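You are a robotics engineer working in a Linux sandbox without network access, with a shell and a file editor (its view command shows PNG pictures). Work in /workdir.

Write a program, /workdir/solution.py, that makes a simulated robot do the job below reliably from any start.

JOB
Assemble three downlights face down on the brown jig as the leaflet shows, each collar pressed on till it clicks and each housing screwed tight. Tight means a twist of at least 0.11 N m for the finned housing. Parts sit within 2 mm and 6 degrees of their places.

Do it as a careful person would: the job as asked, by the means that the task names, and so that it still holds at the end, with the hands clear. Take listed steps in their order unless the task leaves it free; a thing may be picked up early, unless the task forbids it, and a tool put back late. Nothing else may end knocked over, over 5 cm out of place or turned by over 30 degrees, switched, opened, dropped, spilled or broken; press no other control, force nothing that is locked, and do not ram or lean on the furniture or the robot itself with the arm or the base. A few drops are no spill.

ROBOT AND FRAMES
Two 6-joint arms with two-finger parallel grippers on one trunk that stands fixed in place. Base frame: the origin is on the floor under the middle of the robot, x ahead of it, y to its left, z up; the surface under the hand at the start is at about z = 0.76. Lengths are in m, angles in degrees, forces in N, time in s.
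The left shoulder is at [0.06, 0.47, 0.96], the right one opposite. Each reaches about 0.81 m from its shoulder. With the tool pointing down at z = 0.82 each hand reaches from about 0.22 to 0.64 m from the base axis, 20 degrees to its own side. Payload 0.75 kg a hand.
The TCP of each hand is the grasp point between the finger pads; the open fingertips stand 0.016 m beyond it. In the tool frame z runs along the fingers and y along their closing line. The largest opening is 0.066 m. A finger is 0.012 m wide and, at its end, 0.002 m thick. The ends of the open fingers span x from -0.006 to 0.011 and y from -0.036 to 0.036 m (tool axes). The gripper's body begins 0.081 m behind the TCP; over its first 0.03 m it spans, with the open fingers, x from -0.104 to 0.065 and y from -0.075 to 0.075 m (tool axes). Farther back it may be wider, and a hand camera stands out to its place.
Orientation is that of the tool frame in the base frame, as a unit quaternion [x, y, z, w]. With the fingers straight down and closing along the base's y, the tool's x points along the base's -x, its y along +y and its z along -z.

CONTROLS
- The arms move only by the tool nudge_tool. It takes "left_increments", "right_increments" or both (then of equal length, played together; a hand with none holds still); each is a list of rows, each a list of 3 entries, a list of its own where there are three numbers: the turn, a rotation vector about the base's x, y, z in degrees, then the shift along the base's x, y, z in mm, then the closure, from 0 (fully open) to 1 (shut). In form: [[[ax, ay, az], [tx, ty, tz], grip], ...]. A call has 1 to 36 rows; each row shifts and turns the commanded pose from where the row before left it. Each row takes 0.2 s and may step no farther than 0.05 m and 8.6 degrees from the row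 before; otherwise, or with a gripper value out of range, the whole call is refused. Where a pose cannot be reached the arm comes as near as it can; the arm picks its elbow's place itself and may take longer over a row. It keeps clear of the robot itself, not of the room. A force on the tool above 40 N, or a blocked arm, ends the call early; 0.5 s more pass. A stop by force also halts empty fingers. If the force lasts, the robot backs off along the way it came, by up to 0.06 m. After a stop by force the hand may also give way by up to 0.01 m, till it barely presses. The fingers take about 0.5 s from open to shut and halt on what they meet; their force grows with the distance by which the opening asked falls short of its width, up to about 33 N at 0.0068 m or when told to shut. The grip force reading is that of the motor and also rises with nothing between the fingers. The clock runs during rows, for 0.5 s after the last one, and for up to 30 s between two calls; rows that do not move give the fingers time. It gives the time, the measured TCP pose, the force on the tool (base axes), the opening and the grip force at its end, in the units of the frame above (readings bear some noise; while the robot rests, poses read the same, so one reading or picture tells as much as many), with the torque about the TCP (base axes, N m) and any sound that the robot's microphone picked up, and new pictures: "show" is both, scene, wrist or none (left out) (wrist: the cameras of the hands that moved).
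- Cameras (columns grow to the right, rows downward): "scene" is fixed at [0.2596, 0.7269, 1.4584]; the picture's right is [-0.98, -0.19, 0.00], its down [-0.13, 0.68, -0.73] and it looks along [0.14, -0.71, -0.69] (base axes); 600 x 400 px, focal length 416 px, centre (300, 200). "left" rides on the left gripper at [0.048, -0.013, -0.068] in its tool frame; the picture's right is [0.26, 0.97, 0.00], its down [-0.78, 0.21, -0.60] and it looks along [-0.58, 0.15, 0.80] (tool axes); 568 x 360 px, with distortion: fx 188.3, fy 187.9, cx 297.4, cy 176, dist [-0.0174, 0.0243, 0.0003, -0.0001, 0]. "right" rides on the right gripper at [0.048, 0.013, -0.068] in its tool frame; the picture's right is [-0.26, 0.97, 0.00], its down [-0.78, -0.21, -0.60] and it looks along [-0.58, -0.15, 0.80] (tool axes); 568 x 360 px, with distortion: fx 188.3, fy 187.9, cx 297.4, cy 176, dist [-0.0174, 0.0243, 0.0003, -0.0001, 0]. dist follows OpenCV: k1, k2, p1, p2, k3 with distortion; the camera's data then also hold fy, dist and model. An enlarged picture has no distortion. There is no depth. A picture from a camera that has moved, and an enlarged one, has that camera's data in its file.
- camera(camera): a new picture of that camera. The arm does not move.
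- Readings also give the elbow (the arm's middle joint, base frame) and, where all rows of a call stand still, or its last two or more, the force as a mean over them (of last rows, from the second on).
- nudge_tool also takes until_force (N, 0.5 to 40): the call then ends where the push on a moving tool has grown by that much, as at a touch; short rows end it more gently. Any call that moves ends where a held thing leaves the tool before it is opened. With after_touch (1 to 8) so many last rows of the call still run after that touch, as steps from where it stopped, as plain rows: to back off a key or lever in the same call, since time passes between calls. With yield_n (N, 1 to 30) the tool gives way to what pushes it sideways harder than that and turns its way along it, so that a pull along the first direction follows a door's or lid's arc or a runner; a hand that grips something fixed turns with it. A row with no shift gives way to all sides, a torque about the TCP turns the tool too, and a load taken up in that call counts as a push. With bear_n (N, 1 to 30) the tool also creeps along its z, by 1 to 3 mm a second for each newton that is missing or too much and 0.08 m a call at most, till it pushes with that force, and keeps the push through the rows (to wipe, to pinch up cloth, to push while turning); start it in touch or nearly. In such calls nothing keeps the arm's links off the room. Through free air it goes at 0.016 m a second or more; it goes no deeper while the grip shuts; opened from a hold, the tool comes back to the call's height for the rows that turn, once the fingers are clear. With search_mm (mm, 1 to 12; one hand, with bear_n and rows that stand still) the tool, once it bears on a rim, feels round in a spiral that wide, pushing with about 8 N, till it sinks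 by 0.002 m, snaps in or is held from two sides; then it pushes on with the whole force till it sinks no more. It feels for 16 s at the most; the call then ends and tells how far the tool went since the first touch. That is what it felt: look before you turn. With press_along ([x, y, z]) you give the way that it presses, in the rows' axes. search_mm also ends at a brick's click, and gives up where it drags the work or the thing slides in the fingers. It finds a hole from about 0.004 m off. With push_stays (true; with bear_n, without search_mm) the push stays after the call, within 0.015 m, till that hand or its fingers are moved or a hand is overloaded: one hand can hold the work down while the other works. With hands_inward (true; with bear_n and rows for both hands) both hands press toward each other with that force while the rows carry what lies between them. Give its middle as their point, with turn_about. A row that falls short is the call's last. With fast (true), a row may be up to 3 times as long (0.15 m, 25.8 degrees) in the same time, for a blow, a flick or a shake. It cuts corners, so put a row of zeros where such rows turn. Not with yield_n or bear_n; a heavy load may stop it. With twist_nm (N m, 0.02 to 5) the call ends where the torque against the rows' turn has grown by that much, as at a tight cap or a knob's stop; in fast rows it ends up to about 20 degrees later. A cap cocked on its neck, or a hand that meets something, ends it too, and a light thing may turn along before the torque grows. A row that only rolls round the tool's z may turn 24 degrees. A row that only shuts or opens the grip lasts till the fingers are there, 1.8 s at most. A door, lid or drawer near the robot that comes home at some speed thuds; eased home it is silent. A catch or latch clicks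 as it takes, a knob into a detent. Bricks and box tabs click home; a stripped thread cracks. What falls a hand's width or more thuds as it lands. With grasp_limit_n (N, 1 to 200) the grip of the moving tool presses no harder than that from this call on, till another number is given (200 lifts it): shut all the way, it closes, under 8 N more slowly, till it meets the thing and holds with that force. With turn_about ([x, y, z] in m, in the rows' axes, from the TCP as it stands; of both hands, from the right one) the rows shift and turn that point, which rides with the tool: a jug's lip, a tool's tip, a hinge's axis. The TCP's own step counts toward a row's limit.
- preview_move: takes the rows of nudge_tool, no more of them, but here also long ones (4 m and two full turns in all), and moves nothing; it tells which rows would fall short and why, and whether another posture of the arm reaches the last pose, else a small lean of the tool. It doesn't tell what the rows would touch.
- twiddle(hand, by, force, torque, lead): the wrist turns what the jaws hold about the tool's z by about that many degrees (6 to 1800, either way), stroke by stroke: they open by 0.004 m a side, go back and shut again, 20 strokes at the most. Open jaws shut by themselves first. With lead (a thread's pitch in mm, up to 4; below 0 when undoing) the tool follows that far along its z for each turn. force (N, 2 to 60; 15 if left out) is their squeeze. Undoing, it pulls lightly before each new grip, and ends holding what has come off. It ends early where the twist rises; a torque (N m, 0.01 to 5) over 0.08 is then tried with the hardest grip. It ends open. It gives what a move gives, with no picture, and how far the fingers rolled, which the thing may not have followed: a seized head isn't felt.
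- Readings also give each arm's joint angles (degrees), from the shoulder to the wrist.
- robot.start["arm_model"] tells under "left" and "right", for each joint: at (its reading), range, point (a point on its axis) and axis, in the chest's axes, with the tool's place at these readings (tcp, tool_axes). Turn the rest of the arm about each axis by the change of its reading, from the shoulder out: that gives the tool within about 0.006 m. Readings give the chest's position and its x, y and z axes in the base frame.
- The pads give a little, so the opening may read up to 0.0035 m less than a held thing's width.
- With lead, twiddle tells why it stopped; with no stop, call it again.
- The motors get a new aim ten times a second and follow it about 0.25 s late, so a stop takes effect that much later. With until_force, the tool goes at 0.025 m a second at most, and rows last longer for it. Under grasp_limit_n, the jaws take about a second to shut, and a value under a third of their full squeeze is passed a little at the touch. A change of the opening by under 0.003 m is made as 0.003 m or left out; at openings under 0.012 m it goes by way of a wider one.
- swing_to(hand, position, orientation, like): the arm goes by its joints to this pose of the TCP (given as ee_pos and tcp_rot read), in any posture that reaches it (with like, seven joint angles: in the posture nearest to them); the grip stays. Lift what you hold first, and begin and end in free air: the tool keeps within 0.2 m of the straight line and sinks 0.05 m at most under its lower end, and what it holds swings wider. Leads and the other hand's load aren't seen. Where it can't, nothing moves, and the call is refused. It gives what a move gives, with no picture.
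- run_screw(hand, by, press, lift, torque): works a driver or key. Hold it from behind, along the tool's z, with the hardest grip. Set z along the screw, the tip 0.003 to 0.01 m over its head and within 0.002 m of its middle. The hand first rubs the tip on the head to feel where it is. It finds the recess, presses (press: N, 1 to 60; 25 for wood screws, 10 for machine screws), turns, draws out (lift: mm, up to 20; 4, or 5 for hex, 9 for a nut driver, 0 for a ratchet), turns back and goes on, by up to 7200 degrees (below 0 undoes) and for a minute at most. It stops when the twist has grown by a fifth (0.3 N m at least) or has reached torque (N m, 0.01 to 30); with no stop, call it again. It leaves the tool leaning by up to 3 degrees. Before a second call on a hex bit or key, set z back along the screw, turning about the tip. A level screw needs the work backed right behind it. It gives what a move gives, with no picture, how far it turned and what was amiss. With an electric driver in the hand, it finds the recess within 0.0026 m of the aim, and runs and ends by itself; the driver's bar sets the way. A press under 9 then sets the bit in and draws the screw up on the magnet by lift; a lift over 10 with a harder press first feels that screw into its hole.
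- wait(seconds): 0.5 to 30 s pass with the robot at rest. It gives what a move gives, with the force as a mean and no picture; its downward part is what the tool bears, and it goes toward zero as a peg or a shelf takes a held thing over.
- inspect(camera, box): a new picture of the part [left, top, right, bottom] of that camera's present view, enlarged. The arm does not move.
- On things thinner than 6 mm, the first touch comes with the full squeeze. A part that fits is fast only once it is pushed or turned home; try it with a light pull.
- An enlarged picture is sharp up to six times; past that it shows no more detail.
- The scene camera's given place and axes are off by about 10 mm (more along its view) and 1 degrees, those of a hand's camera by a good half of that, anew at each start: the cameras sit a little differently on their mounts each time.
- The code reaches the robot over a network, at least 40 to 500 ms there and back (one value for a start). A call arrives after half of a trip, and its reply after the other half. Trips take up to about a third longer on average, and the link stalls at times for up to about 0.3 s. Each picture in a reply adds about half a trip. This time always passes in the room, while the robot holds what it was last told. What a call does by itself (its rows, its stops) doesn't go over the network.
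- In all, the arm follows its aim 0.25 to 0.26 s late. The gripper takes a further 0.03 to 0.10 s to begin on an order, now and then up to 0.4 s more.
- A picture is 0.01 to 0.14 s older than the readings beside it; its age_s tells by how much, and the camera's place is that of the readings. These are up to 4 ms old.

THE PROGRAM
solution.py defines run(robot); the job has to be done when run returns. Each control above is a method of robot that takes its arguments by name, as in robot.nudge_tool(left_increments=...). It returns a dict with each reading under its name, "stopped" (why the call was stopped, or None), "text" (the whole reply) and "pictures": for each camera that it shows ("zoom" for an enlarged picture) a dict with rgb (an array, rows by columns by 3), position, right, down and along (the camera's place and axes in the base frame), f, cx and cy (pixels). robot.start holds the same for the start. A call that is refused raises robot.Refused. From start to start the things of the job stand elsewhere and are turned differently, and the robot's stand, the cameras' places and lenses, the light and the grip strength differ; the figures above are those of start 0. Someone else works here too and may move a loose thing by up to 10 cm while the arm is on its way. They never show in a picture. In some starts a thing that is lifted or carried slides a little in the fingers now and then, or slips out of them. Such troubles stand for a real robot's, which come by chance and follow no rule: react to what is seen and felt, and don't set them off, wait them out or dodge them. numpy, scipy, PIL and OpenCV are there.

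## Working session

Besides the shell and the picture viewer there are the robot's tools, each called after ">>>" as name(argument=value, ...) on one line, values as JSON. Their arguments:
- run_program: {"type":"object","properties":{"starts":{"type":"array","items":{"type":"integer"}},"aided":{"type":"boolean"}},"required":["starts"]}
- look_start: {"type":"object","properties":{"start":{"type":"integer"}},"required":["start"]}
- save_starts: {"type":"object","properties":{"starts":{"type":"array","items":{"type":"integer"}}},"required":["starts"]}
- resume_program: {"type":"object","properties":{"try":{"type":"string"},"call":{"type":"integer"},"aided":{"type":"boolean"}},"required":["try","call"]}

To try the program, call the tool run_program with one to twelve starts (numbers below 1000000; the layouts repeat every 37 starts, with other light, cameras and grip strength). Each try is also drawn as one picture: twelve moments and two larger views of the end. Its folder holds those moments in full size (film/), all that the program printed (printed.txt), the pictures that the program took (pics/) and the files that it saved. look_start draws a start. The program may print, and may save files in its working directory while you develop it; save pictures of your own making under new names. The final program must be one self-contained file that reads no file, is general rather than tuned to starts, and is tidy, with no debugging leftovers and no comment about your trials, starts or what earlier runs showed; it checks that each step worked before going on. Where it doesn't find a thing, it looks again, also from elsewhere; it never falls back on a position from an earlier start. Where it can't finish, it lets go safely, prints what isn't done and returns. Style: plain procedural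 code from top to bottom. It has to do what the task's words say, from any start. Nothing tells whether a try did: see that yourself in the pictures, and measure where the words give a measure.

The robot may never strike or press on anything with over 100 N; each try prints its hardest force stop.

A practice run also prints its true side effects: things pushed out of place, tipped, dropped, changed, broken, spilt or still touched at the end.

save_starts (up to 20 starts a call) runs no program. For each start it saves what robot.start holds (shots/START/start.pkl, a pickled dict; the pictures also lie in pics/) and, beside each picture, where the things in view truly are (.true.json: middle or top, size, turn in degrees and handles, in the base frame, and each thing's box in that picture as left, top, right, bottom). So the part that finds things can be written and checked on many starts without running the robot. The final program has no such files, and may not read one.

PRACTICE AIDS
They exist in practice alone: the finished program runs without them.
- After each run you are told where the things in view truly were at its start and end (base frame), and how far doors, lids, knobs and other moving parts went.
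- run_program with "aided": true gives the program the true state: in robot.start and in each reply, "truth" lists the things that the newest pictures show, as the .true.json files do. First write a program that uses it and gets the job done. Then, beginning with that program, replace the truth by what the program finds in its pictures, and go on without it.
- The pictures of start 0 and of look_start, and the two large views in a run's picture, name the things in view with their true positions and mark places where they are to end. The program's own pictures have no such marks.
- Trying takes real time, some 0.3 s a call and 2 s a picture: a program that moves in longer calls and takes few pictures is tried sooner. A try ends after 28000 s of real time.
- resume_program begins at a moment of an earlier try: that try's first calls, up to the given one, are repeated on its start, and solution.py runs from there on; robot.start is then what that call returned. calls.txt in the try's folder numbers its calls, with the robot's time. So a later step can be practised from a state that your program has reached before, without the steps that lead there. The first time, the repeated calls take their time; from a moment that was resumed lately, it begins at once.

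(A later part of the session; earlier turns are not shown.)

>>> run_program(starts=[10,11,13,8], aided=true)

```text
start 10: the program ran to its end; ended at 845 s after 485 calls; force stops 0; side effects: none; picture: runs/032_start10/film.png
truly, at the start (base frame, m): trim ring middle [0.333, 0.337, 0.766], turned 169.0 degrees; small bowl middle [0.35, 0.528, 0.773], turned 28.0 degrees; led module middle [0.316, -0.082, 0.765], turned -71.0 degrees; trim ring middle [0.331, 0.217, 0.766], turned -145.0 degrees; small bowl middle [0.337, 0.448, 0.773], turned -8.0 degrees; spot lens middle [0.259, 0.101, 0.765], turned 125.0 degrees; led module middle [0.503, -0.118, 0.765], turned -6.0 degrees; trim ring middle [0.53, 0.308, 0.766], turned -71.0 degrees; small bowl middle [0.435, 0.425, 0.773], turned 152.0 degrees; led module middle [0.617, -0.004, 0.765], turned 145.0 degrees; small collar middle [0.537, -0.313, 0.771], turned -78.0 degrees; finned housing middle [0.404, -0.359, 0.791], turned 105.0 degrees; small collar middle [0.38, -0.078, 0.771], turned -149.0 degrees; finned housing middle [0.357, -0.255, 0.791], turned -123.0 degrees; small collar middle [0.371, -0.013, 0.771], turned 10.0 degrees; finned housing middle [0.598, -0.087, 0.791], turned -90.0 degrees
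truly, at the end (base frame, m): trim ring middle [0.47, 0.075, 0.778], turned 90.0 degrees; small bowl middle [0.47, 0.19, 0.788], turned -13.0 degrees; led module middle [0.471, 0.074, 0.817], turned -1.0 degrees; trim ring middle [0.47, -0.04, 0.778], turned 90.0 degrees; small bowl middle [0.47, -0.04, 0.788], turned -86.0 degrees; led module middle [0.471, -0.04, 0.817], turned -46.0 degrees; trim ring middle [0.471, 0.19, 0.778], turned -90.0 degrees; small bowl middle [0.47, 0.074, 0.788], turned 113.0 degrees; led module middle [0.617, -0.004, 0.765], turned 145.0 degrees; small collar middle [0.47, -0.04, 0.805], turned -47.0 degrees; finned housing middle [0.404, -0.359, 0.791], turned 105.0 degrees; small collar middle [0.47, 0.19, 0.805], turned -129.0 degrees; finned housing middle [0.357, -0.255, 0.791], turned -123.0 degrees; small collar middle [0.47, 0.074, 0.805], turned 8.0 degrees; finned housing middle [0.261, -0.115, 0.791], turned -66.0 degrees
71,-39,15-41,t0) col(471,-39,34-57,t0) mod(471,-39,52-62,t0)
     held led 0.86 [-0.16  0.02 -0.22 -0.1   0.37  0.01]
     base ring 0.7 [ 0.67  0.43 -0.65  0.17 -0.23  1.09]
   aim [ 0.56  0.78 11.42]
     held led 0.81 [-0.2   0.34 -0.6  -0.47  0.64  0.  ]
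     base ring 0.68 [ 0.49  0.64 -0.33  0.18 -0.22 -0.12]
   down [0.73 0.7  2.85] seen [0.98 0.54 2.39] rin(470,-40,12-25,t0,y90) bow(471,-39,15-41,t1) col(471,-39,34-57,t1) mod(472,-39,52-62,t1)
     held led 0.85 [-0.08 -0.05 -0.02 -0.05  0.24  0.01]
     base ring 0.72 [ 0.53  0.4  -0.55  0.2  -0.2  -0.55]
   aim [ 1.31  1.33 11.39]
     held led 0.82 [-0.2   0.2  -0.5  -0.57  0.74  0.01]
     base ring 0.72 [ 0.51  0.44 -0.46  0.16 -0.23  1.38]
   down [0.91 1.02 2.5 ] seen [0.97 1.04 2.26] rin(470,-40,12-25,t0,y90) bow(471,-39,15-42,t1) col(471,-39,34-57,t1) mod(472,-38,52-62,t1)
     held led 0.83 [-0.11 -0.26 -0.14 -0.15  0.38  0.01]
     base ring 0.71 [ 0.62  0.52 -0.42  0.16 -0.19 -0.33]
   aim [ 0.18  0.62 10.73]
     held led 0.82 [-0.16  0.21 -0.54 -0.35  0.56 -0.  ]
     base ring 0.68 [ 0.52  0.7  -0.34  0.13 -0.18 -0.06]
   down [0.88 0.46 2.42] seen [1.06 0.32 2.19] rin(470,-40,12-25,t0,y90) bow(471,-39,15-41,t1) col(471,-39,34-57,t1) mod(472,-39,52-62,t0)
     base ring 0.71 [ 0.81  0.65 -0.8   0.22 -0.16 -0.74]
     after led 0.81 [-0.28 -0.58  2.16  0.08 -0.08  0.  ]
   after 0.81 [-0.28 -0.58  2.16] 0.1 rin(470,-40,12-25,t0,y90) bow(470,-40,15-41,t0) col(470,-40,34-57,t0) mod(471,-40,52-61,t0)
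led [ 0.33 -0.08  0.76] left 2.6 [-110.  -40.   15.] None t=805.7 call=466 cpu=76
     fetch led 0.78 [-1.27 -0.3   1.27 -0.07  0.02 -0.  ]
     fetch led 0.78 [-0.05 -0.16 -0.37 -0.18  0.02 -0.  ]
   width 0.0285 [ 1.54 -0.91 -0.74 -0.27 -0.26  0.16]
     held led 0.82 [ 0.43 -0.55 -0.21  0.2  -0.57  0.  ]
     base ring 0.7 [ 0.65 -0.3  -0.18 -0.16 -0.29  0.52]
     held led 0.83 [-0.57  0.27 -0.08 -0.05 -0.08 -0.  ]
     base ring 0.65 [ 0.63 -0.31  0.   -0.12 -0.19  0.13]
   aim [ 0.19  0.11 10.54]
     held led 0.82 [-0.35  0.49 -0.21  0.06 -0.06 -0.  ]
     base ring 0.66 [ 0.88 -0.09  0.07 -0.12 -0.17  0.19]
   down [ 0.3  -0.9   1.63] seen [ 0.27 -1.23  1.36] rin(470,75,12-25,t0,y90) bow(470,74,15-41,t0) col(470,74,34-57,t0) mod(471,74,52-61,t0)
     base ring 0.66 [ 0.76 -0.1   0.12 -0.15 -0.23  0.66]
     after led 0.84 [-0.66 -0.62  1.9  -0.07 -0.54 -0.  ]
   after 0.84 [-0.66 -0.62  1.9 ] 0.5 rin(470,75,12-25,t0,y90) bow(470,74,15-41,t0) col(470,74,34-57,t0) mod(471,74,52-61,t0)

start 11: the program ran to its end; ended at 1853 s after 856 calls; force stops 0; side effects: none; picture: runs/032_start11/film.png
truly, at the start (base frame, m): trim ring middle [0.298, 0.406, 0.766], turned 113.0 degrees; small bowl middle [0.243, 0.208, 0.773], turned -6.0 degrees; spot lens middle [0.3, 0.069, 0.765], turned 176.0 degrees; led module middle [0.3, -0.16, 0.765], turned 94.0 degrees; trim ring middle [0.408, 0.343, 0.766], turned 2.0 degrees; small bowl middle [0.428, 0.421, 0.773], turned 11.0 degrees; spot lens middle [0.287, 0.131, 0.765], turned 24.0 degrees; led module middle [0.308, 0.29, 0.765], turned 127.0 degrees; trim ring middle [0.52, 0.317, 0.766], turned -13.0 degrees; small bowl middle [0.53, 0.456, 0.773], turned 153.0 degrees; led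 module middle [0.389, -0.334, 0.765], turned -102.0 degrees; small collar middle [0.256, -0.371, 0.771], turned 133.0 degrees; finned housing middle [0.29, -0.286, 0.791], turned 130.0 degrees; small collar middle [0.632, -0.029, 0.771], turned -20.0 degrees; finned housing middle [0.392, -0.25, 0.791], turned 139.0 degrees; small collar middle [0.572, -0.156, 0.771], turned 82.0 degrees
truly, at the end (base frame, m): trim ring middle [0.47, -0.04, 0.778], turned 91.0 degrees; small bowl middle [0.47, -0.04, 0.788], turned -27.0 degrees; trim ring middle [0.47, 0.19, 0.778], turned -89.0 degrees; small bowl middle [0.47, 0.19, 0.788], turned -18.0 degrees; spot lens middle [0.47, 0.075, 0.804], turned 48.0 degrees; led module middle [0.471, 0.189, 0.817], turned 131.0 degrees; trim ring middle [0.47, 0.075, 0.778], turned -90.0 degrees; small bowl middle [0.47, 0.075, 0.788], turned 101.0 degrees; finned housing middle [0.47, 0.19, 0.806], turned 2.0 degrees; finned housing middle [0.47, 0.075, 0.806], turned 8.0 degrees; small collar middle [0.47, -0.04, 0.805], turned 98.0 degrees; finned housing middle [0.47, -0.04, 0.806], turned 113.0 degrees; wide downlight housing middle [0.659, 0.672, 0.777], turned -90.0 degrees
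.39  0.09 -0.22 -0.09]
     base ring 0.6 [ 1.4   0.35  1.24  0.05 -0.01 -0.12]
     held housing 0.84 [ 0.58  0.08 -0.22  0.05 -0.03 -0.12]
     base ring 0.68 [ 1.4   0.29  0.67  0.04  0.02 -0.56]
   aim [-1.76 -0.76 11.16]
     held housing 0.88 [ 0.45  0.46 -0.15 -0.13  0.35 -0.05]
     base ring 0.72 [ 1.64  0.52  1.08  0.05 -0.01 -0.36]
   down [-0.37  0.    0.3 ] seen [-0.81 -0.35 -0.14] rin(471,-40,12-25,t0,y90) bow(471,-40,15-41,t0) col(471,-39,34-57,t0) mod(471,-39,52-62,t0)
     base ring 0.52 [ 0.53 -0.61  0.7   0.02  0.01 -0.26]
     after housing 0.88 [-0.5   0.05  0.5  -0.1  -0.32  0.15]
   after 0.88 [-0.5   0.05  0.5 ] 0.3 rin(470,-41,12-25,t0,y90) bow(470,-40,15-41,t0) col(470,-40,34-57,t0) mod(470,-40,52-61,t0)
   strokes right 14.999999999999998 110.0 119.99999999999999
     after housing 0.89 [-0.72 -0.16  0.62  0.22  0.04 -0.62]
   stroke 120 0 0.0533 [0.24, -0.04, 0.06] [-8.3, -10.7, -0.7] rin(470,-40,12-26,t0,y89) bow(470,-40,15-42,t0) col(470,-40,34-57,t0) mod(470,-40,52-62,t0)
   stroke 120 120 0.0532 [0.2, -0.06, 0.05] [-7.7, -9.6, 0.3] rin(470,-40,12-25,t0,y89) bow(470,-41,15-41,t0) col(470,-40,34-57,t0) mod(471,-41,52-62,t0)
   stroke 120 240 0.053 [0.22, 0.0, 0.05] [-7.4, -9.8, 0.4] rin(470,-41,12-26,t0,y89) bow(470,-40,15-41,t0) col(470,-40,34-57,t0) mod(470,-41,52-62,t0)
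   stroke 120 360 0.0532 [0.25, -0.04, 0.03] [-7.4, -9.2, 0.4] rin(470,-40,12-25,t0,y89) bow(470,-40,15-41,t0) col(470,-40,34-57,t0) mod(470,-40,52-62,t0)
   stroke 120 479 0.0532 [0.22, -0.03, 0.02] [-7.5, -10.0, -1.1] rin(470,-40,12-26,t1,y89) bow(470,-40,15-42,t1) col(470,-40,34-57,t1) mod(470,-40,52-62,t1)
   stroke 120 599 0.053 [0.21, -0.08, 0.05] [-7.1, -10.1, 0.3] rin(470,-40,12-25,t0,y89) bow(470,-40,15-41,t0) col(470,-40,34-57,t0) mod(470,-41,52-62,t0)
   stroke 120 719 0.053 [0.18, -0.01, 0.08] [-8.7, -10.5, -1.1] rin(470,-41,12-25,t0,y89) bow(470,-41,15-41,t0) col(470,-40,34-57,t0) mod(470,-40,52-62,t0)
   STOPPED stopped in row 17 (right hand): the torque grew by the amount asked; the commanded pose is now the measured one
   stroke 70 839 0.0525 [-0.13, 0.11, -0.02] [1.1, 0.6, 0.2] rin(470,-39,12-27,t1,y91) bow(470,-39,15-42,t1) col(469,-39,34-58,t1) mod(469,-39,52-63,t1)
   STOPPED stopped in row 3 (right hand): the torque grew by the amount asked; the commanded pose is now the measured one
   stroke 4 910 0.0529 [0.11, -0.18, -0.23] [-9.7, -7.6, -1.4] rin(470,-41,15-28,t0,y91) bow(470,-41,18-44,t0) col(470,-41,37-60,t0) mod(470,-41,55-64,t0)

start 13: the program ran to its end; ended at 772 s after 479 calls; force stops 0; side effects: none; picture: runs/032_start13/film.png
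truly, at the start (base frame, m): trim ring middle [0.351, 0.164, 0.766], turned -65.0 degrees; small bowl middle [0.313, 0.05, 0.773], turned 167.0 degrees; spot lens middle [0.455, 0.149, 0.765], turned 122.0 degrees; led module middle [0.623, -0.198, 0.765], turned -159.0 degrees; trim ring middle [0.445, 0.308, 0.766], turned 14.0 degrees; small bowl middle [0.421, 0.412, 0.773], turned -32.0 degrees; spot lens middle [0.319, -0.154, 0.765], turned -112.0 degrees; led module middle [0.38, -0.144, 0.765], turned -15.0 degrees; trim ring middle [0.569, 0.311, 0.766], turned -178.0 degrees; small bowl middle [0.661, 0.346, 0.773], turned 8.0 degrees; led module middle [0.49, -0.326, 0.765], turned -13.0 degrees; small collar middle [0.288, -0.493, 0.771], turned -177.0 degrees; finned housing middle [0.319, -0.36, 0.791], turned 142.0 degrees; small collar middle [0.391, -0.266, 0.771], turned 27.0 degrees; finned housing middle [0.743, -0.366, 0.791], turned 101.0 degrees; small collar middle [0.57, -0.301, 0.771], turned -149.0 degrees
truly, at the end (base frame, m): trim ring middle [0.52, -0.19, 0.778], turned -90.0 degrees; small bowl middle [0.52, -0.19, 0.788], turned 139.0 degrees; led module middle [0.623, -0.198, 0.765], turned -159.0 degrees; trim ring middle [0.52, -0.075, 0.778], turned -91.0 degrees; small bowl middle [0.52, -0.075, 0.788], turned -99.0 degrees; spot lens middle [0.52, -0.19, 0.804], turned -129.0 degrees; led module middle [0.38, -0.144, 0.765], turned -15.0 degrees; trim ring middle [0.52, 0.04, 0.778], turned 91.0 degrees; small bowl middle [0.52, 0.04, 0.788], turned -21.0 degrees; led module middle [0.49, -0.326, 0.765], turned -13.0 degrees; small collar middle [0.288, -0.493, 0.771], turned -177.0 degrees; finned housing middle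 [0.319, -0.36, 0.791], turned 142.0 degrees; small collar middle [0.391, -0.266, 0.771], turned 27.0 degrees; finned housing middle [0.743, -0.366, 0.791], turned 101.0 degrees; small collar middle [0.57, -0.301, 0.771], turned -149.0 degrees; finned housing middle [0.436, -0.448, 0.791], turned 1.0 degrees
2,-74,14-43,t2) len(525,-73,39-52,t5)
     base ring 0.72 [ 1.45  0.84  0.22 -0.04  0.02 -0.81]
     after lens 0.52 [-2.05 -0.85 -1.09  0.35 -0.59  0.  ]
   after 0.52 [-2.05 -0.85 -1.09] 0.7 rin(521,-75,12-25,t0,y-90) bow(520,-75,15-41,t0) len(529,-75,41-51,t0)
lens [ 0.52 -0.09  0.8 ] right 1.4 [40. 40. 15.] None t=566.3 call=333 cpu=69
     fetch lens 0.58 [10.98  1.15  2.07  0.01  0.26 -0.  ]
lens [ 0.53 -0.09  0.8 ] right 8.6 [40. 10. 15.] None t=570.5 call=336 cpu=70
     fetch lens 0.96 [-2.09 -1.08  4.19  0.14 -0.36 -0.01]
     fetch lens 0.95 [-0.33 -0.21 -0.23  0.08 -0.16  0.  ]
   width 0.0252 [-1.11 -0.99 -1.95 -0.21  0.02  0.01]
     held lens 0.93 [ 0.19  0.07 -0.07  0.26  0.77 -0.01]
     base ring 0.74 [ 1.08 -0.19  0.45  0.07  0.01  0.08]
     held lens 0.91 [ 0.08 -0.21 -0.13  0.    0.05 -0.  ]
     base ring 0.69 [ 1.36 -0.26  0.43  0.04 -0.01  0.2 ]
   aim [-1.6  -0.94  4.07]
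     held lens 0.9 [ 0.26 -0.15 -0.01  0.04 -0.01  0.  ]
     base ring 0.69 [ 1.81  0.05  0.3  -0.05  0.1   0.15]
   down [0.45 1.69 2.9 ] seen [0.01 1.34 3.01] rin(521,-75,12-25,t0,y-90) bow(521,-74,14-42,t2) len(523,-74,40-50,t0)
     held lens 0.93 [ 0.34 -0.21 -0.25  0.04  0.03  0.  ]
     base ring 0.72 [ 1.61 -0.02  0.19 -0.    0.06  0.12]
   aim [0.26 1.81 9.16]
     held lens 0.93 [ 0.17  0.11  0.45  0.57 -3.61 -0.  ]
     base ring 0.72 [ 1.48  0.04  0.3  -0.02  0.1  -0.2 ]
   down [0.95 1.41 3.36] seen [1.13 1.43 3.68] rin(521,-75,12-25,t0,y-90) bow(522,-74,15-42,t1) len(524,-74,39-52,t5)
     held lens 0.94 [ 0.18  0.16 -0.11  0.22 -0.6   0.01]
     base ring 0.71 [1.3  0.27 0.45 0.01 0.09 0.22]
   aim [1.99 1.41 9.34]
     held lens 0.93 [ 0.27 -0.07 -0.01  0.03  0.02 -0.  ]
     base ring 0.69 [ 1.71  0.05  0.27 -0.03 -0.07  0.27]
   down [-0.65  0.38  2.17] seen [-1.08  0.57  2.45] rin(521,-75,12-25,t0,y-90) bow(521,-75,15-41,t1) len(521,-75,39-49,t0)
     held lens 0.94 [ 0.35 -0.22 -0.29  0.03 -0.23  0.  ]
     base ring 0.73 [ 1.48 -0.07  0.6   0.03 -0.07  0.34]
   aim [-1.17  0.03  6.54]
     held lens 0.92 [ 0.07 -0.13  0.27 -0.04  0.13  0.  ]
     base ring 0.69 [ 1.6   0.07  0.55  0.07 -0.05  0.48]
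   down [-1.05  0.4   1.81] seen [-1.35  0.21  1.99] rin(521,-75,12-25,t0,y-90) bow(521,-75,15-41,t0) len(521,-75,39-49,t0)
     base ring 0.73 [ 0.89  0.27  0.26  0.06 -0.04 -0.19]
     after lens 0.84 [-0.82 -1.14  1.6   0.21 -1.21  0.  ]
   after 0.84 [-0.82 -1.14  1.6 ] 1.2 rin(520,-75,12-25,t0,y-91) bow(520,-75,15-41,t0) len(520,-76,38-49,t0)

start 8: the program ran to its end; ended at 1437 s after 710 calls; force stops 0; side effects: none; picture: runs/032_start8/film.png
truly, at the start (base frame, m): trim ring middle [0.303, 0.252, 0.766], turned 151.0 degrees; small bowl middle [0.58, 0.166, 0.773], turned -121.0 degrees; spot lens middle [0.35, -0.158, 0.765], turned -90.0 degrees; led module middle [0.244, -0.317, 0.765], turned -109.0 degrees; trim ring middle [0.418, -0.009, 0.766], turned 21.0 degrees; small bowl middle [0.263, 0.139, 0.773], turned -94.0 degrees; led module middle [0.37, -0.274, 0.765], turned 12.0 degrees; trim ring middle [0.456, 0.305, 0.766], turned -156.0 degrees; small bowl middle [0.575, -0.041, 0.773], turned 16.0 degrees; spot lens middle [0.253, -0.087, 0.765], turned -138.0 degrees; led module middle [0.276, -0.658, 0.765], turned 138.0 degrees; small collar middle [0.305, -0.246, 0.771], turned -27.0 degrees; finned housing middle [0.388, -0.637, 0.791], turned -55.0 degrees; small collar middle [0.452, -0.45, 0.771], turned -65.0 degrees; finned housing middle [0.342, -0.457, 0.791], turned 131.0 degrees; small collar middle [0.599, -0.282, 0.771], turned -104.0 degrees
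truly, at the end (base frame, m): trim ring middle [0.47, -0.225, 0.778], turned 91.0 degrees; small bowl middle [0.47, -0.225, 0.788], turned 157.0 degrees; spot lens middle [0.47, -0.224, 0.804], turned -112.0 degrees; trim ring middle [0.47, -0.34, 0.778], turned -91.0 degrees; small bowl middle [0.47, -0.11, 0.788], turned -130.0 degrees; led module middle [0.47, -0.225, 0.817], turned 9.0 degrees; trim ring middle [0.47, -0.11, 0.778], turned 91.0 degrees; spot lens middle [0.47, -0.111, 0.804], turned -161.0 degrees; small collar middle [0.47, -0.11, 0.805], turned -32.0 degrees; finned housing middle [0.47, -0.11, 0.806], turned -163.0 degrees; finned housing middle [0.47, -0.225, 0.806], turned -18.0 degrees; finned housing middle [0.47, -0.34, 0.806], turned 4.0 degrees; wide downlight housing middle [0.659, 0.372, 0.777], turned -90.0 degrees; tape roll middle [0.65, 0.733, 0.786], turned -90.0 degrees
     base ring 0.79 [ 1.11 -0.06  0.49 -0.   -0.01  0.06]
     held housing 0.86 [ 0.05 -0.51  0.12 -0.19 -0.19  0.05]
     base ring 0.77 [ 1.2   0.08  0.37 -0.01 -0.01  0.46]
   aim [ 0.51 -0.58 13.49]
     held housing 0.87 [-0.63 -0.33  0.01 -0.14  0.46  0.08]
     base ring 0.81 [ 1.18  0.    0.05  0.01 -0.02 -0.87]
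   down [0.1  0.27 1.52] seen [-0.27  0.27  1.8 ] rin(471,-340,12-26,t1,y-90) bow(470,-340,15-42,t1) col(471,-340,34-58,t1) mod(471,-339,52-62,t1)
     base ring 0.82 [ 0.57 -0.08 -0.66  0.02 -0.05 -0.82]
     after housing 0.87 [-0.49 -0.03  0.97 -0.01 -0.08  0.07]
   after 0.87 [-0.49 -0.03  0.97] 0.1 rin(470,-340,12-25,t0,y-90) bow(470,-340,15-41,t0) col(470,-340,34-57,t0) mod(470,-340,52-61,t0)
   strokes right 0.0 80.0 119.99999999999999
     after housing 0.88 [-0.03  0.43  0.61  0.15 -0.2  -0.71]
   stroke 120 0 0.0524 [0.05, -0.08, 0.0] [8.4, 2.3, -4.4] rin(470,-340,13-26,t0,y-91) bow(470,-340,16-42,t0) col(470,-340,35-58,t0) mod(471,-340,53-62,t0)
   stroke 120 120 0.0525 [0.02, 0.27, 0.01] [9.6, 2.5, 0.1] rin(470,-339,12-25,t0,y-91) bow(470,-340,15-41,t0) col(470,-340,34-57,t0) mod(471,-339,52-62,t0)
   stroke 120 240 0.0529 [-0.14, 0.23, 0.06] [8.8, 2.2, 1.2] rin(470,-340,12-25,t0,y-91) bow(470,-340,15-41,t0) col(470,-340,34-57,t0) mod(471,-340,52-62,t0)
   stroke 120 359 0.0524 [-0.15, 0.28, 0.08] [7.5, 2.7, 0.3] rin(470,-339,12-26,t1,y-91) bow(470,-340,15-42,t1) col(470,-340,34-58,t1) mod(470,-340,52-62,t1)
   stroke 120 479 0.0525 [-0.19, 0.26, 0.07] [9.0, 2.1, -1.0] rin(470,-339,12-27,t2,y-91) bow(470,-340,15-43,t2) col(470,-340,34-58,t2) mod(470,-341,52-63,t2)
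   stroke 120 599 0.0529 [-0.19, 0.34, 0.07] [8.2, 2.6, 0.1] rin(470,-339,12-25,t0,y-91) bow(470,-340,15-41,t0) col(470,-340,34-57,t0) mod(470,-340,52-62,t0)
   stroke 120 719 0.0526 [-0.23, 0.32, 0.12] [7.8, 2.5, 0.4] rin(470,-339,12-26,t1,y-91) bow(470,-340,15-42,t1) col(470,-340,34-58,t1) mod(470,-341,52-62,t1)
   STOPPED stopped in row 15 (right hand): the torque grew by the amount asked; the commanded pose is now the measured one
   stroke 64 839 0.0524 [0.01, -0.06, -0.05] [-0.3, -0.5, -0.6] rin(470,-339,12-26,t0,y-91) bow(470,-340,15-41,t0) col(470,-340,34-57,t0) mod(470,-340,52-62,t0)
   STOPPED stopped in row 3 (right hand): the torque grew by the amount asked; the commanded pose is now the measured one
   stroke 1 903 0.0524 [-0.05, 0.01, 0.04] [-0.2, -0.3, 0.3] rin(470,-339,12-26,t1,y-91) bow(470,-340,15-42,t1) col(471,-339,34-58,t1) mod(471,-340,52-62,t1)
```

```bash
cd /workdir; cat >> dbg.py <<'E'
DEVTXT=open('dev.txt','w'); import builtins
def print(*a):
    builtins.print(*a,file=DEVTXT,flush=True)
    if isinstance(a[0],str) and a[0].startswith(('Not ','The ','All ')): builtins.print(*a)
E
cut -c1-200 runs/032_start13/printed.txt | grep -v "^     " | grep -v "^   stroke \|aim\|width" | head -90
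```

```text
left 20 [0.4 0.7 0.3 0.6 0.4 0.3 1.  0.6 0.5 0.3] [-0.08 -0.16 -0.18  0.18  0.74 -5.43] [ -1.45 -10.94  -0.87] [ 0.61  1.31  2.14 -0.07  0.4   0.43]
right 20 [0.4 0.5 0.4 0.4 0.3 0.3 0.5 0.5 0.3 0.3] [ 0.11  0.15 -0.47 -0.69 -0.15  7.28] [-6.3  -9.87 -0.39] [ 1.29  2.78 -3.5  -0.05 -0.3   0.15]
leaflet 0.7 [0.14 0.13 0.  ]
found ring 0.79 [0.57 0.3  0.76]
found ring 0.76 [0.44 0.3  0.76]
found ring 0.73 [0.35 0.15 0.76]
found housing 0.82 [ 0.43 -0.46  0.76]
found housing 0.76 [ 0.32 -0.37  0.76]
found housing 0.68 [ 0.74 -0.38  0.76]
found bowl 0.94 [0.31 0.04 0.76]
found bowl 0.91 [0.66 0.33 0.76]
found bowl 0.9 [0.42 0.4  0.76]
found collar 0.85 [ 0.39 -0.28  0.76]
found collar 0.82 [ 0.29 -0.5   0.76]
found collar 0.82 [ 0.57 -0.31  0.76]
found led 0.95 [ 0.62 -0.21  0.76]
found led 0.94 [ 0.49 -0.34  0.76]
found led 0.93 [ 0.38 -0.16  0.76]
found lens 0.96 [ 0.61 -0.15  0.76]
found lens 0.96 [ 0.32 -0.17  0.76]
found lens 0.96 [0.45 0.14 0.76]
ring [0.57 0.3  0.76] left 5.3 [ 40. -50.  15.] None t=140.6 call=95 cpu=51
   down [ 1.1 -0.   0.5] seen [ 1.07 -0.06  0.68] rin(520,40,12-25,t0,y91)
   after 0.79 [0.12 0.21 0.84] 0.1 rin(520,40,12-25,t0,y91)
ring [0.35 0.15 0.76] left 6.7 [-50. -70.   8.] [ 0.31 -0.06  0.76] t=196.6 call=112 cpu=53
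   set down [ 0.67 -0.11 -1.07]
ring [ 0.31 -0.06  0.76] right 2.3 [60. 50.  0.] None t=221.1 call=126 cpu=54
   down [0.09 0.12 1.07] seen [0.21 0.36 0.57] rin(520,-190,12-25,t0,y-90)
   after 0.86 [0.32 0.04 0.18] 0.3 rin(520,-190,12-25,t0,y-90)
ring [0.44 0.3  0.76] left 8.2 [-20. -70.   8.] [ 0.31 -0.06  0.76] t=253.7 call=144 cpu=55
   set down [ 1.57 -1.31 -0.74]
ring [ 0.31 -0.07  0.76] right 4.1 [100.  50.  15.] None t=282.4 call=159 cpu=55
   down [0.35 0.86 0.76] seen [0.21 0.9  0.86] rin(520,-74,12-25,t0,y-91)
   after 0.83 [0.09 0.85 0.72] 0.2 rin(520,-74,12-25,t0,y-91)
bowl [0.31 0.04 0.76] right 0.4 [60. 30.  8.] None t=314.8 call=177 cpu=59
   down [ 0.2  -0.08  1.29] seen [ 0.08 -0.07  1.26] rin(520,-190,12-25,t0,y-90) bow(521,-190,15-41,t0)
   after 0.77 [0.14 0.05 0.97] 0.6 rin(520,-190,12-25,t0,y-90) bow(520,-190,15-41,t0)
bowl [0.66 0.33 0.76] left 2.4 [-10. -40.  15.] None t=343.1 call=194 cpu=60
   down [ 1.41 -0.64  0.67] seen [ 1.26 -0.18  0.37] rin(520,40,12-25,t0,y91) bow(521,40,15-41,t1)
   after 0.76 [-0.79  0.02  0.71] 0.3 rin(520,40,12-25,t0,y91) bow(520,40,15-41,t0)
bowl [0.42 0.4  0.76] left 5.4 [-10. -60.   0.] [ 0.31 -0.    0.76] t=373.6 call=212 cpu=61
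   set down [ 0.45 -0.58 -0.49]
bowl [ 0.31 -0.01  0.76] right 1.4 [60. 40. 15.] None t=398.7 call=226 cpu=61
   down [0.61 0.07 1.52] seen [-0.24  0.35  1.42] rin(521,-75,12-25,t0,y-90) bow(521,-74,15-42,t1)
   after 0.73 [-0.69 -0.3   0.82] 0.6 rin(521,-75,12-25,t0,y-90) bow(520,-75,15-41,t0)
lens [ 0.32 -0.17  0.76] right 0.0 [50. 30.  0.] None t=428.8 call=244 cpu=64
   down [-0.02  0.77  2.33] seen [-0.09  1.    2.92] rin(520,-190,12-25,t0,y-90) bow(520,-190,15-41,t0) len(521,-189,38-49,t0)
   down [0.39 0.17 2.55] seen [0.29 0.29 2.76] rin(520,-190,12-25,t0,y-90) bow(521,-190,15-41,t0) len(521,-190,38-49,t0)
   down [-0.02  0.77  2.57] seen [0.07 0.86 2.43] rin(520,-190,12-25,t0,y-90) bow(521,-190,15-41,t1) len(522,-189,38-49,t1)
   down [0.57 0.58 2.74] seen [0.62 0.86 2.59] rin(520,-190,12-25,t0,y-90) bow(521,-190,15-41,t1) len(521,-189,38-49,t1)
   down [1.55 0.25 3.48] seen [1.25 0.66 4.56] rin(520,-190,12-25,t0,y-90) bow(521,-190,15-41,t1) len(523,-189,38-52,t6)
   down [-0.23  0.58  2.43] seen [-0.2   0.68  2.57] rin(520,-190,12-25,t0,y-90) bow(520,-190,15-41,t0) len(521,-189,38-49,t1)
   after 0.84 [-0.82 -0.19  2.21] 1.2 rin(520,-190,12-25,t0,y-90) bow(520,-190,15-41,t0) len(520,-190,38-49,t0)
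lens [0.45 0.14 0.76] left 2.5 [-40. -40.  15.] None t=483.6 call=282 cpu=67
   STOPPED stopped in row 4 (left hand): the held thing left the tool; the commanded pose is now the measured one
   LOST lens 0.0158
lens [ 0.61 -0.15  0.76] right 6.1 [70. 40. 27.] None t=506.1 call=294 cpu=67
   down [3.32 1.96 4.5 ] seen [3.34 2.35 4.06] rin(521,-75,12-25,t0,y-90) bow(521,-75,15-41,t0) len(526,-71,41-52,t1)
   down [3.55 2.6  4.04] seen [3.62 2.69 3.97] rin(521,-75,12-25,t0,y-90) bow(521,-75,15-41,t0) len(526,-71,41-52,t1)
   down [3.36 0.33 4.22] seen [3.5  0.49 4.13] rin(521,-75,12-25,t0,y-90) bow(521,-75,15-41,t0) len(526,-73,41-51,t1)
   down [3.28 0.7  4.41] seen [3.63 1.   4.29] rin(521,-75,12-25,t0,y-90) bow(521,-75,15-41,t0) len(526,-73,41-51,t1)
   down [ 3.63 -0.02  4.89] seen [ 3.66 -0.16  4.87] rin(521,-75,12-25,t0,y-90) bow(521,-75,15-41,t0) len(526,-74,41-51,t0)
   down [1.99 0.38 3.8 ] seen [ 1.35 -0.76  4.34] rin(521,-75,12-25,t0,y-90) bow(522,-74,14-43,t2) len(525,-73,39-52,t5)
   after 0.52 [-2.05 -0.85 -1.09] 0.7 rin(521,-75,12-25,t0,y-90) bow(520,-75,15-41,t0) len(529,-75,41-51,t0)
lens [ 0.52 -0.09  0.8 ] right 1.4 [40. 40. 15.] None t=566.3 call=333 cpu=69
lens [ 0.53 -0.09  0.8 ] right 8.6 [40. 10. 15.] None t=570.5 call=336 cpu=70
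   down [0.45 1.69 2.9 ] seen [0.01 1.34 3.01] rin(521,-75,12-25,t0,y-90) bow(521,-74,14-42,t2) len(523,-74,40-50,t0)
   down [0.95 1.41 3.36] seen [1.13 1.43 3.68] rin(521,-75,12-25,t0,y-90) bow(522,-74,15-42,t1) len(524,-74,39-52,t5)
   down [-0.65  0.38  2.17] seen [-1.08  0.57  2.45] rin(521,-75,12-25,t0,y-90) bow(521,-75,15-41,t1) len(521,-75,39-49,t0)
   down [-1.05  0.4   1.81] seen [-1.35  0.21  1.99] rin(521,-75,12-25,t0,y-90) bow(521,-75,15-41,t0) len(521,-75,39-49,t0)
   after 0.84 [-0.82 -1.14  1.6 ] 1.2 rin(520,-75,12-25,t0,y-91) bow(520,-75,15-41,t0) len(520,-76,38-49,t0)
```

```bash
cd /workdir; grep -h "touch\|press\|HEARD\|STOPPED\|LOST\|set down" runs/032_start*/printed.txt | grep -v "torque grew" | cut -c1-150 | head -80
```

```text
   set down [1.36 1.53 3.49]
   set down [ 1.62  0.18 -0.52]
   set down [ 1.26 -0.48  0.4 ]
   touch [ 2.1  -1.49  1.95] left 8.0
   HEARD heard: snap
   press 20 [ 3.8  -3.36  1.81] [-5.3, 4.0, 21.6]
   touch [1.11 1.63 2.78] right 14.999999999999998
   HEARD heard: snap
   press 20 [4.4  5.7  2.87] [-3.3, -3.3, 22.7]
   touch [ 0.04 -0.61  1.64] left 0.0
   HEARD heard: snap
   press 20 [ 0.74 -1.15  1.31] [-5.8, 3.4, 21.2]
   set down [ 0.8  -1.56  1.03]
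   set down [ 0.23 -0.52  0.85]
   touch [-0.11  0.14  2.11] right 8.0
   HEARD heard: snap
   press 20 [2.51 2.95 1.81] [-5.2, -4.8, 21.7]
   set down [ 0.28 -0.24  1.67]
   touch [ 0.54 -0.46  1.71] left 0.0
   HEARD heard: snap
   press 20 [ 1.62 -1.33  1.69] [-4.0, 1.8, 21.8]
   touch [ 0.95 -1.1   2.04] left 8.0
   HEARD heard: snap
   press 20 [ 3.78 -2.46  1.85] [-6.4, 6.8, 20.8]
   set down [ 0.44 -0.48  2.02]
   set down [-0.08  0.36  2.53]
   set down [0.36 2.1  2.29]
   set down [ 0.67 -0.11 -1.07]
   set down [ 1.57 -1.31 -0.74]
   set down [ 0.45 -0.58 -0.49]
   STOPPED stopped in row 4 (left hand): the held thing left the tool; the commanded pose is now the measured one
   LOST lens 0.0158
   set down [-0.3   0.46 -1.64]
   set down [ 0.46 -0.2  -1.5 ]
   set down [ 1.14 -0.3  -0.63]
   touch [0.52 1.44 1.66] right 0.0
   HEARD heard: snap
   press 20 [1.25 1.8  1.2 ] [-6.3, -3.8, 20.6]
   touch [1.1  1.43 1.93] right 0.0
   HEARD heard: snap
   press 20 [2.38 2.4  1.72] [-2.5, -2.1, 21.7]
   touch [1.3  0.82 2.01] right 0.0
   HEARD heard: snap
   press 20 [2.47 1.09 1.35] [-4.5, -1.3, 21.0]
```

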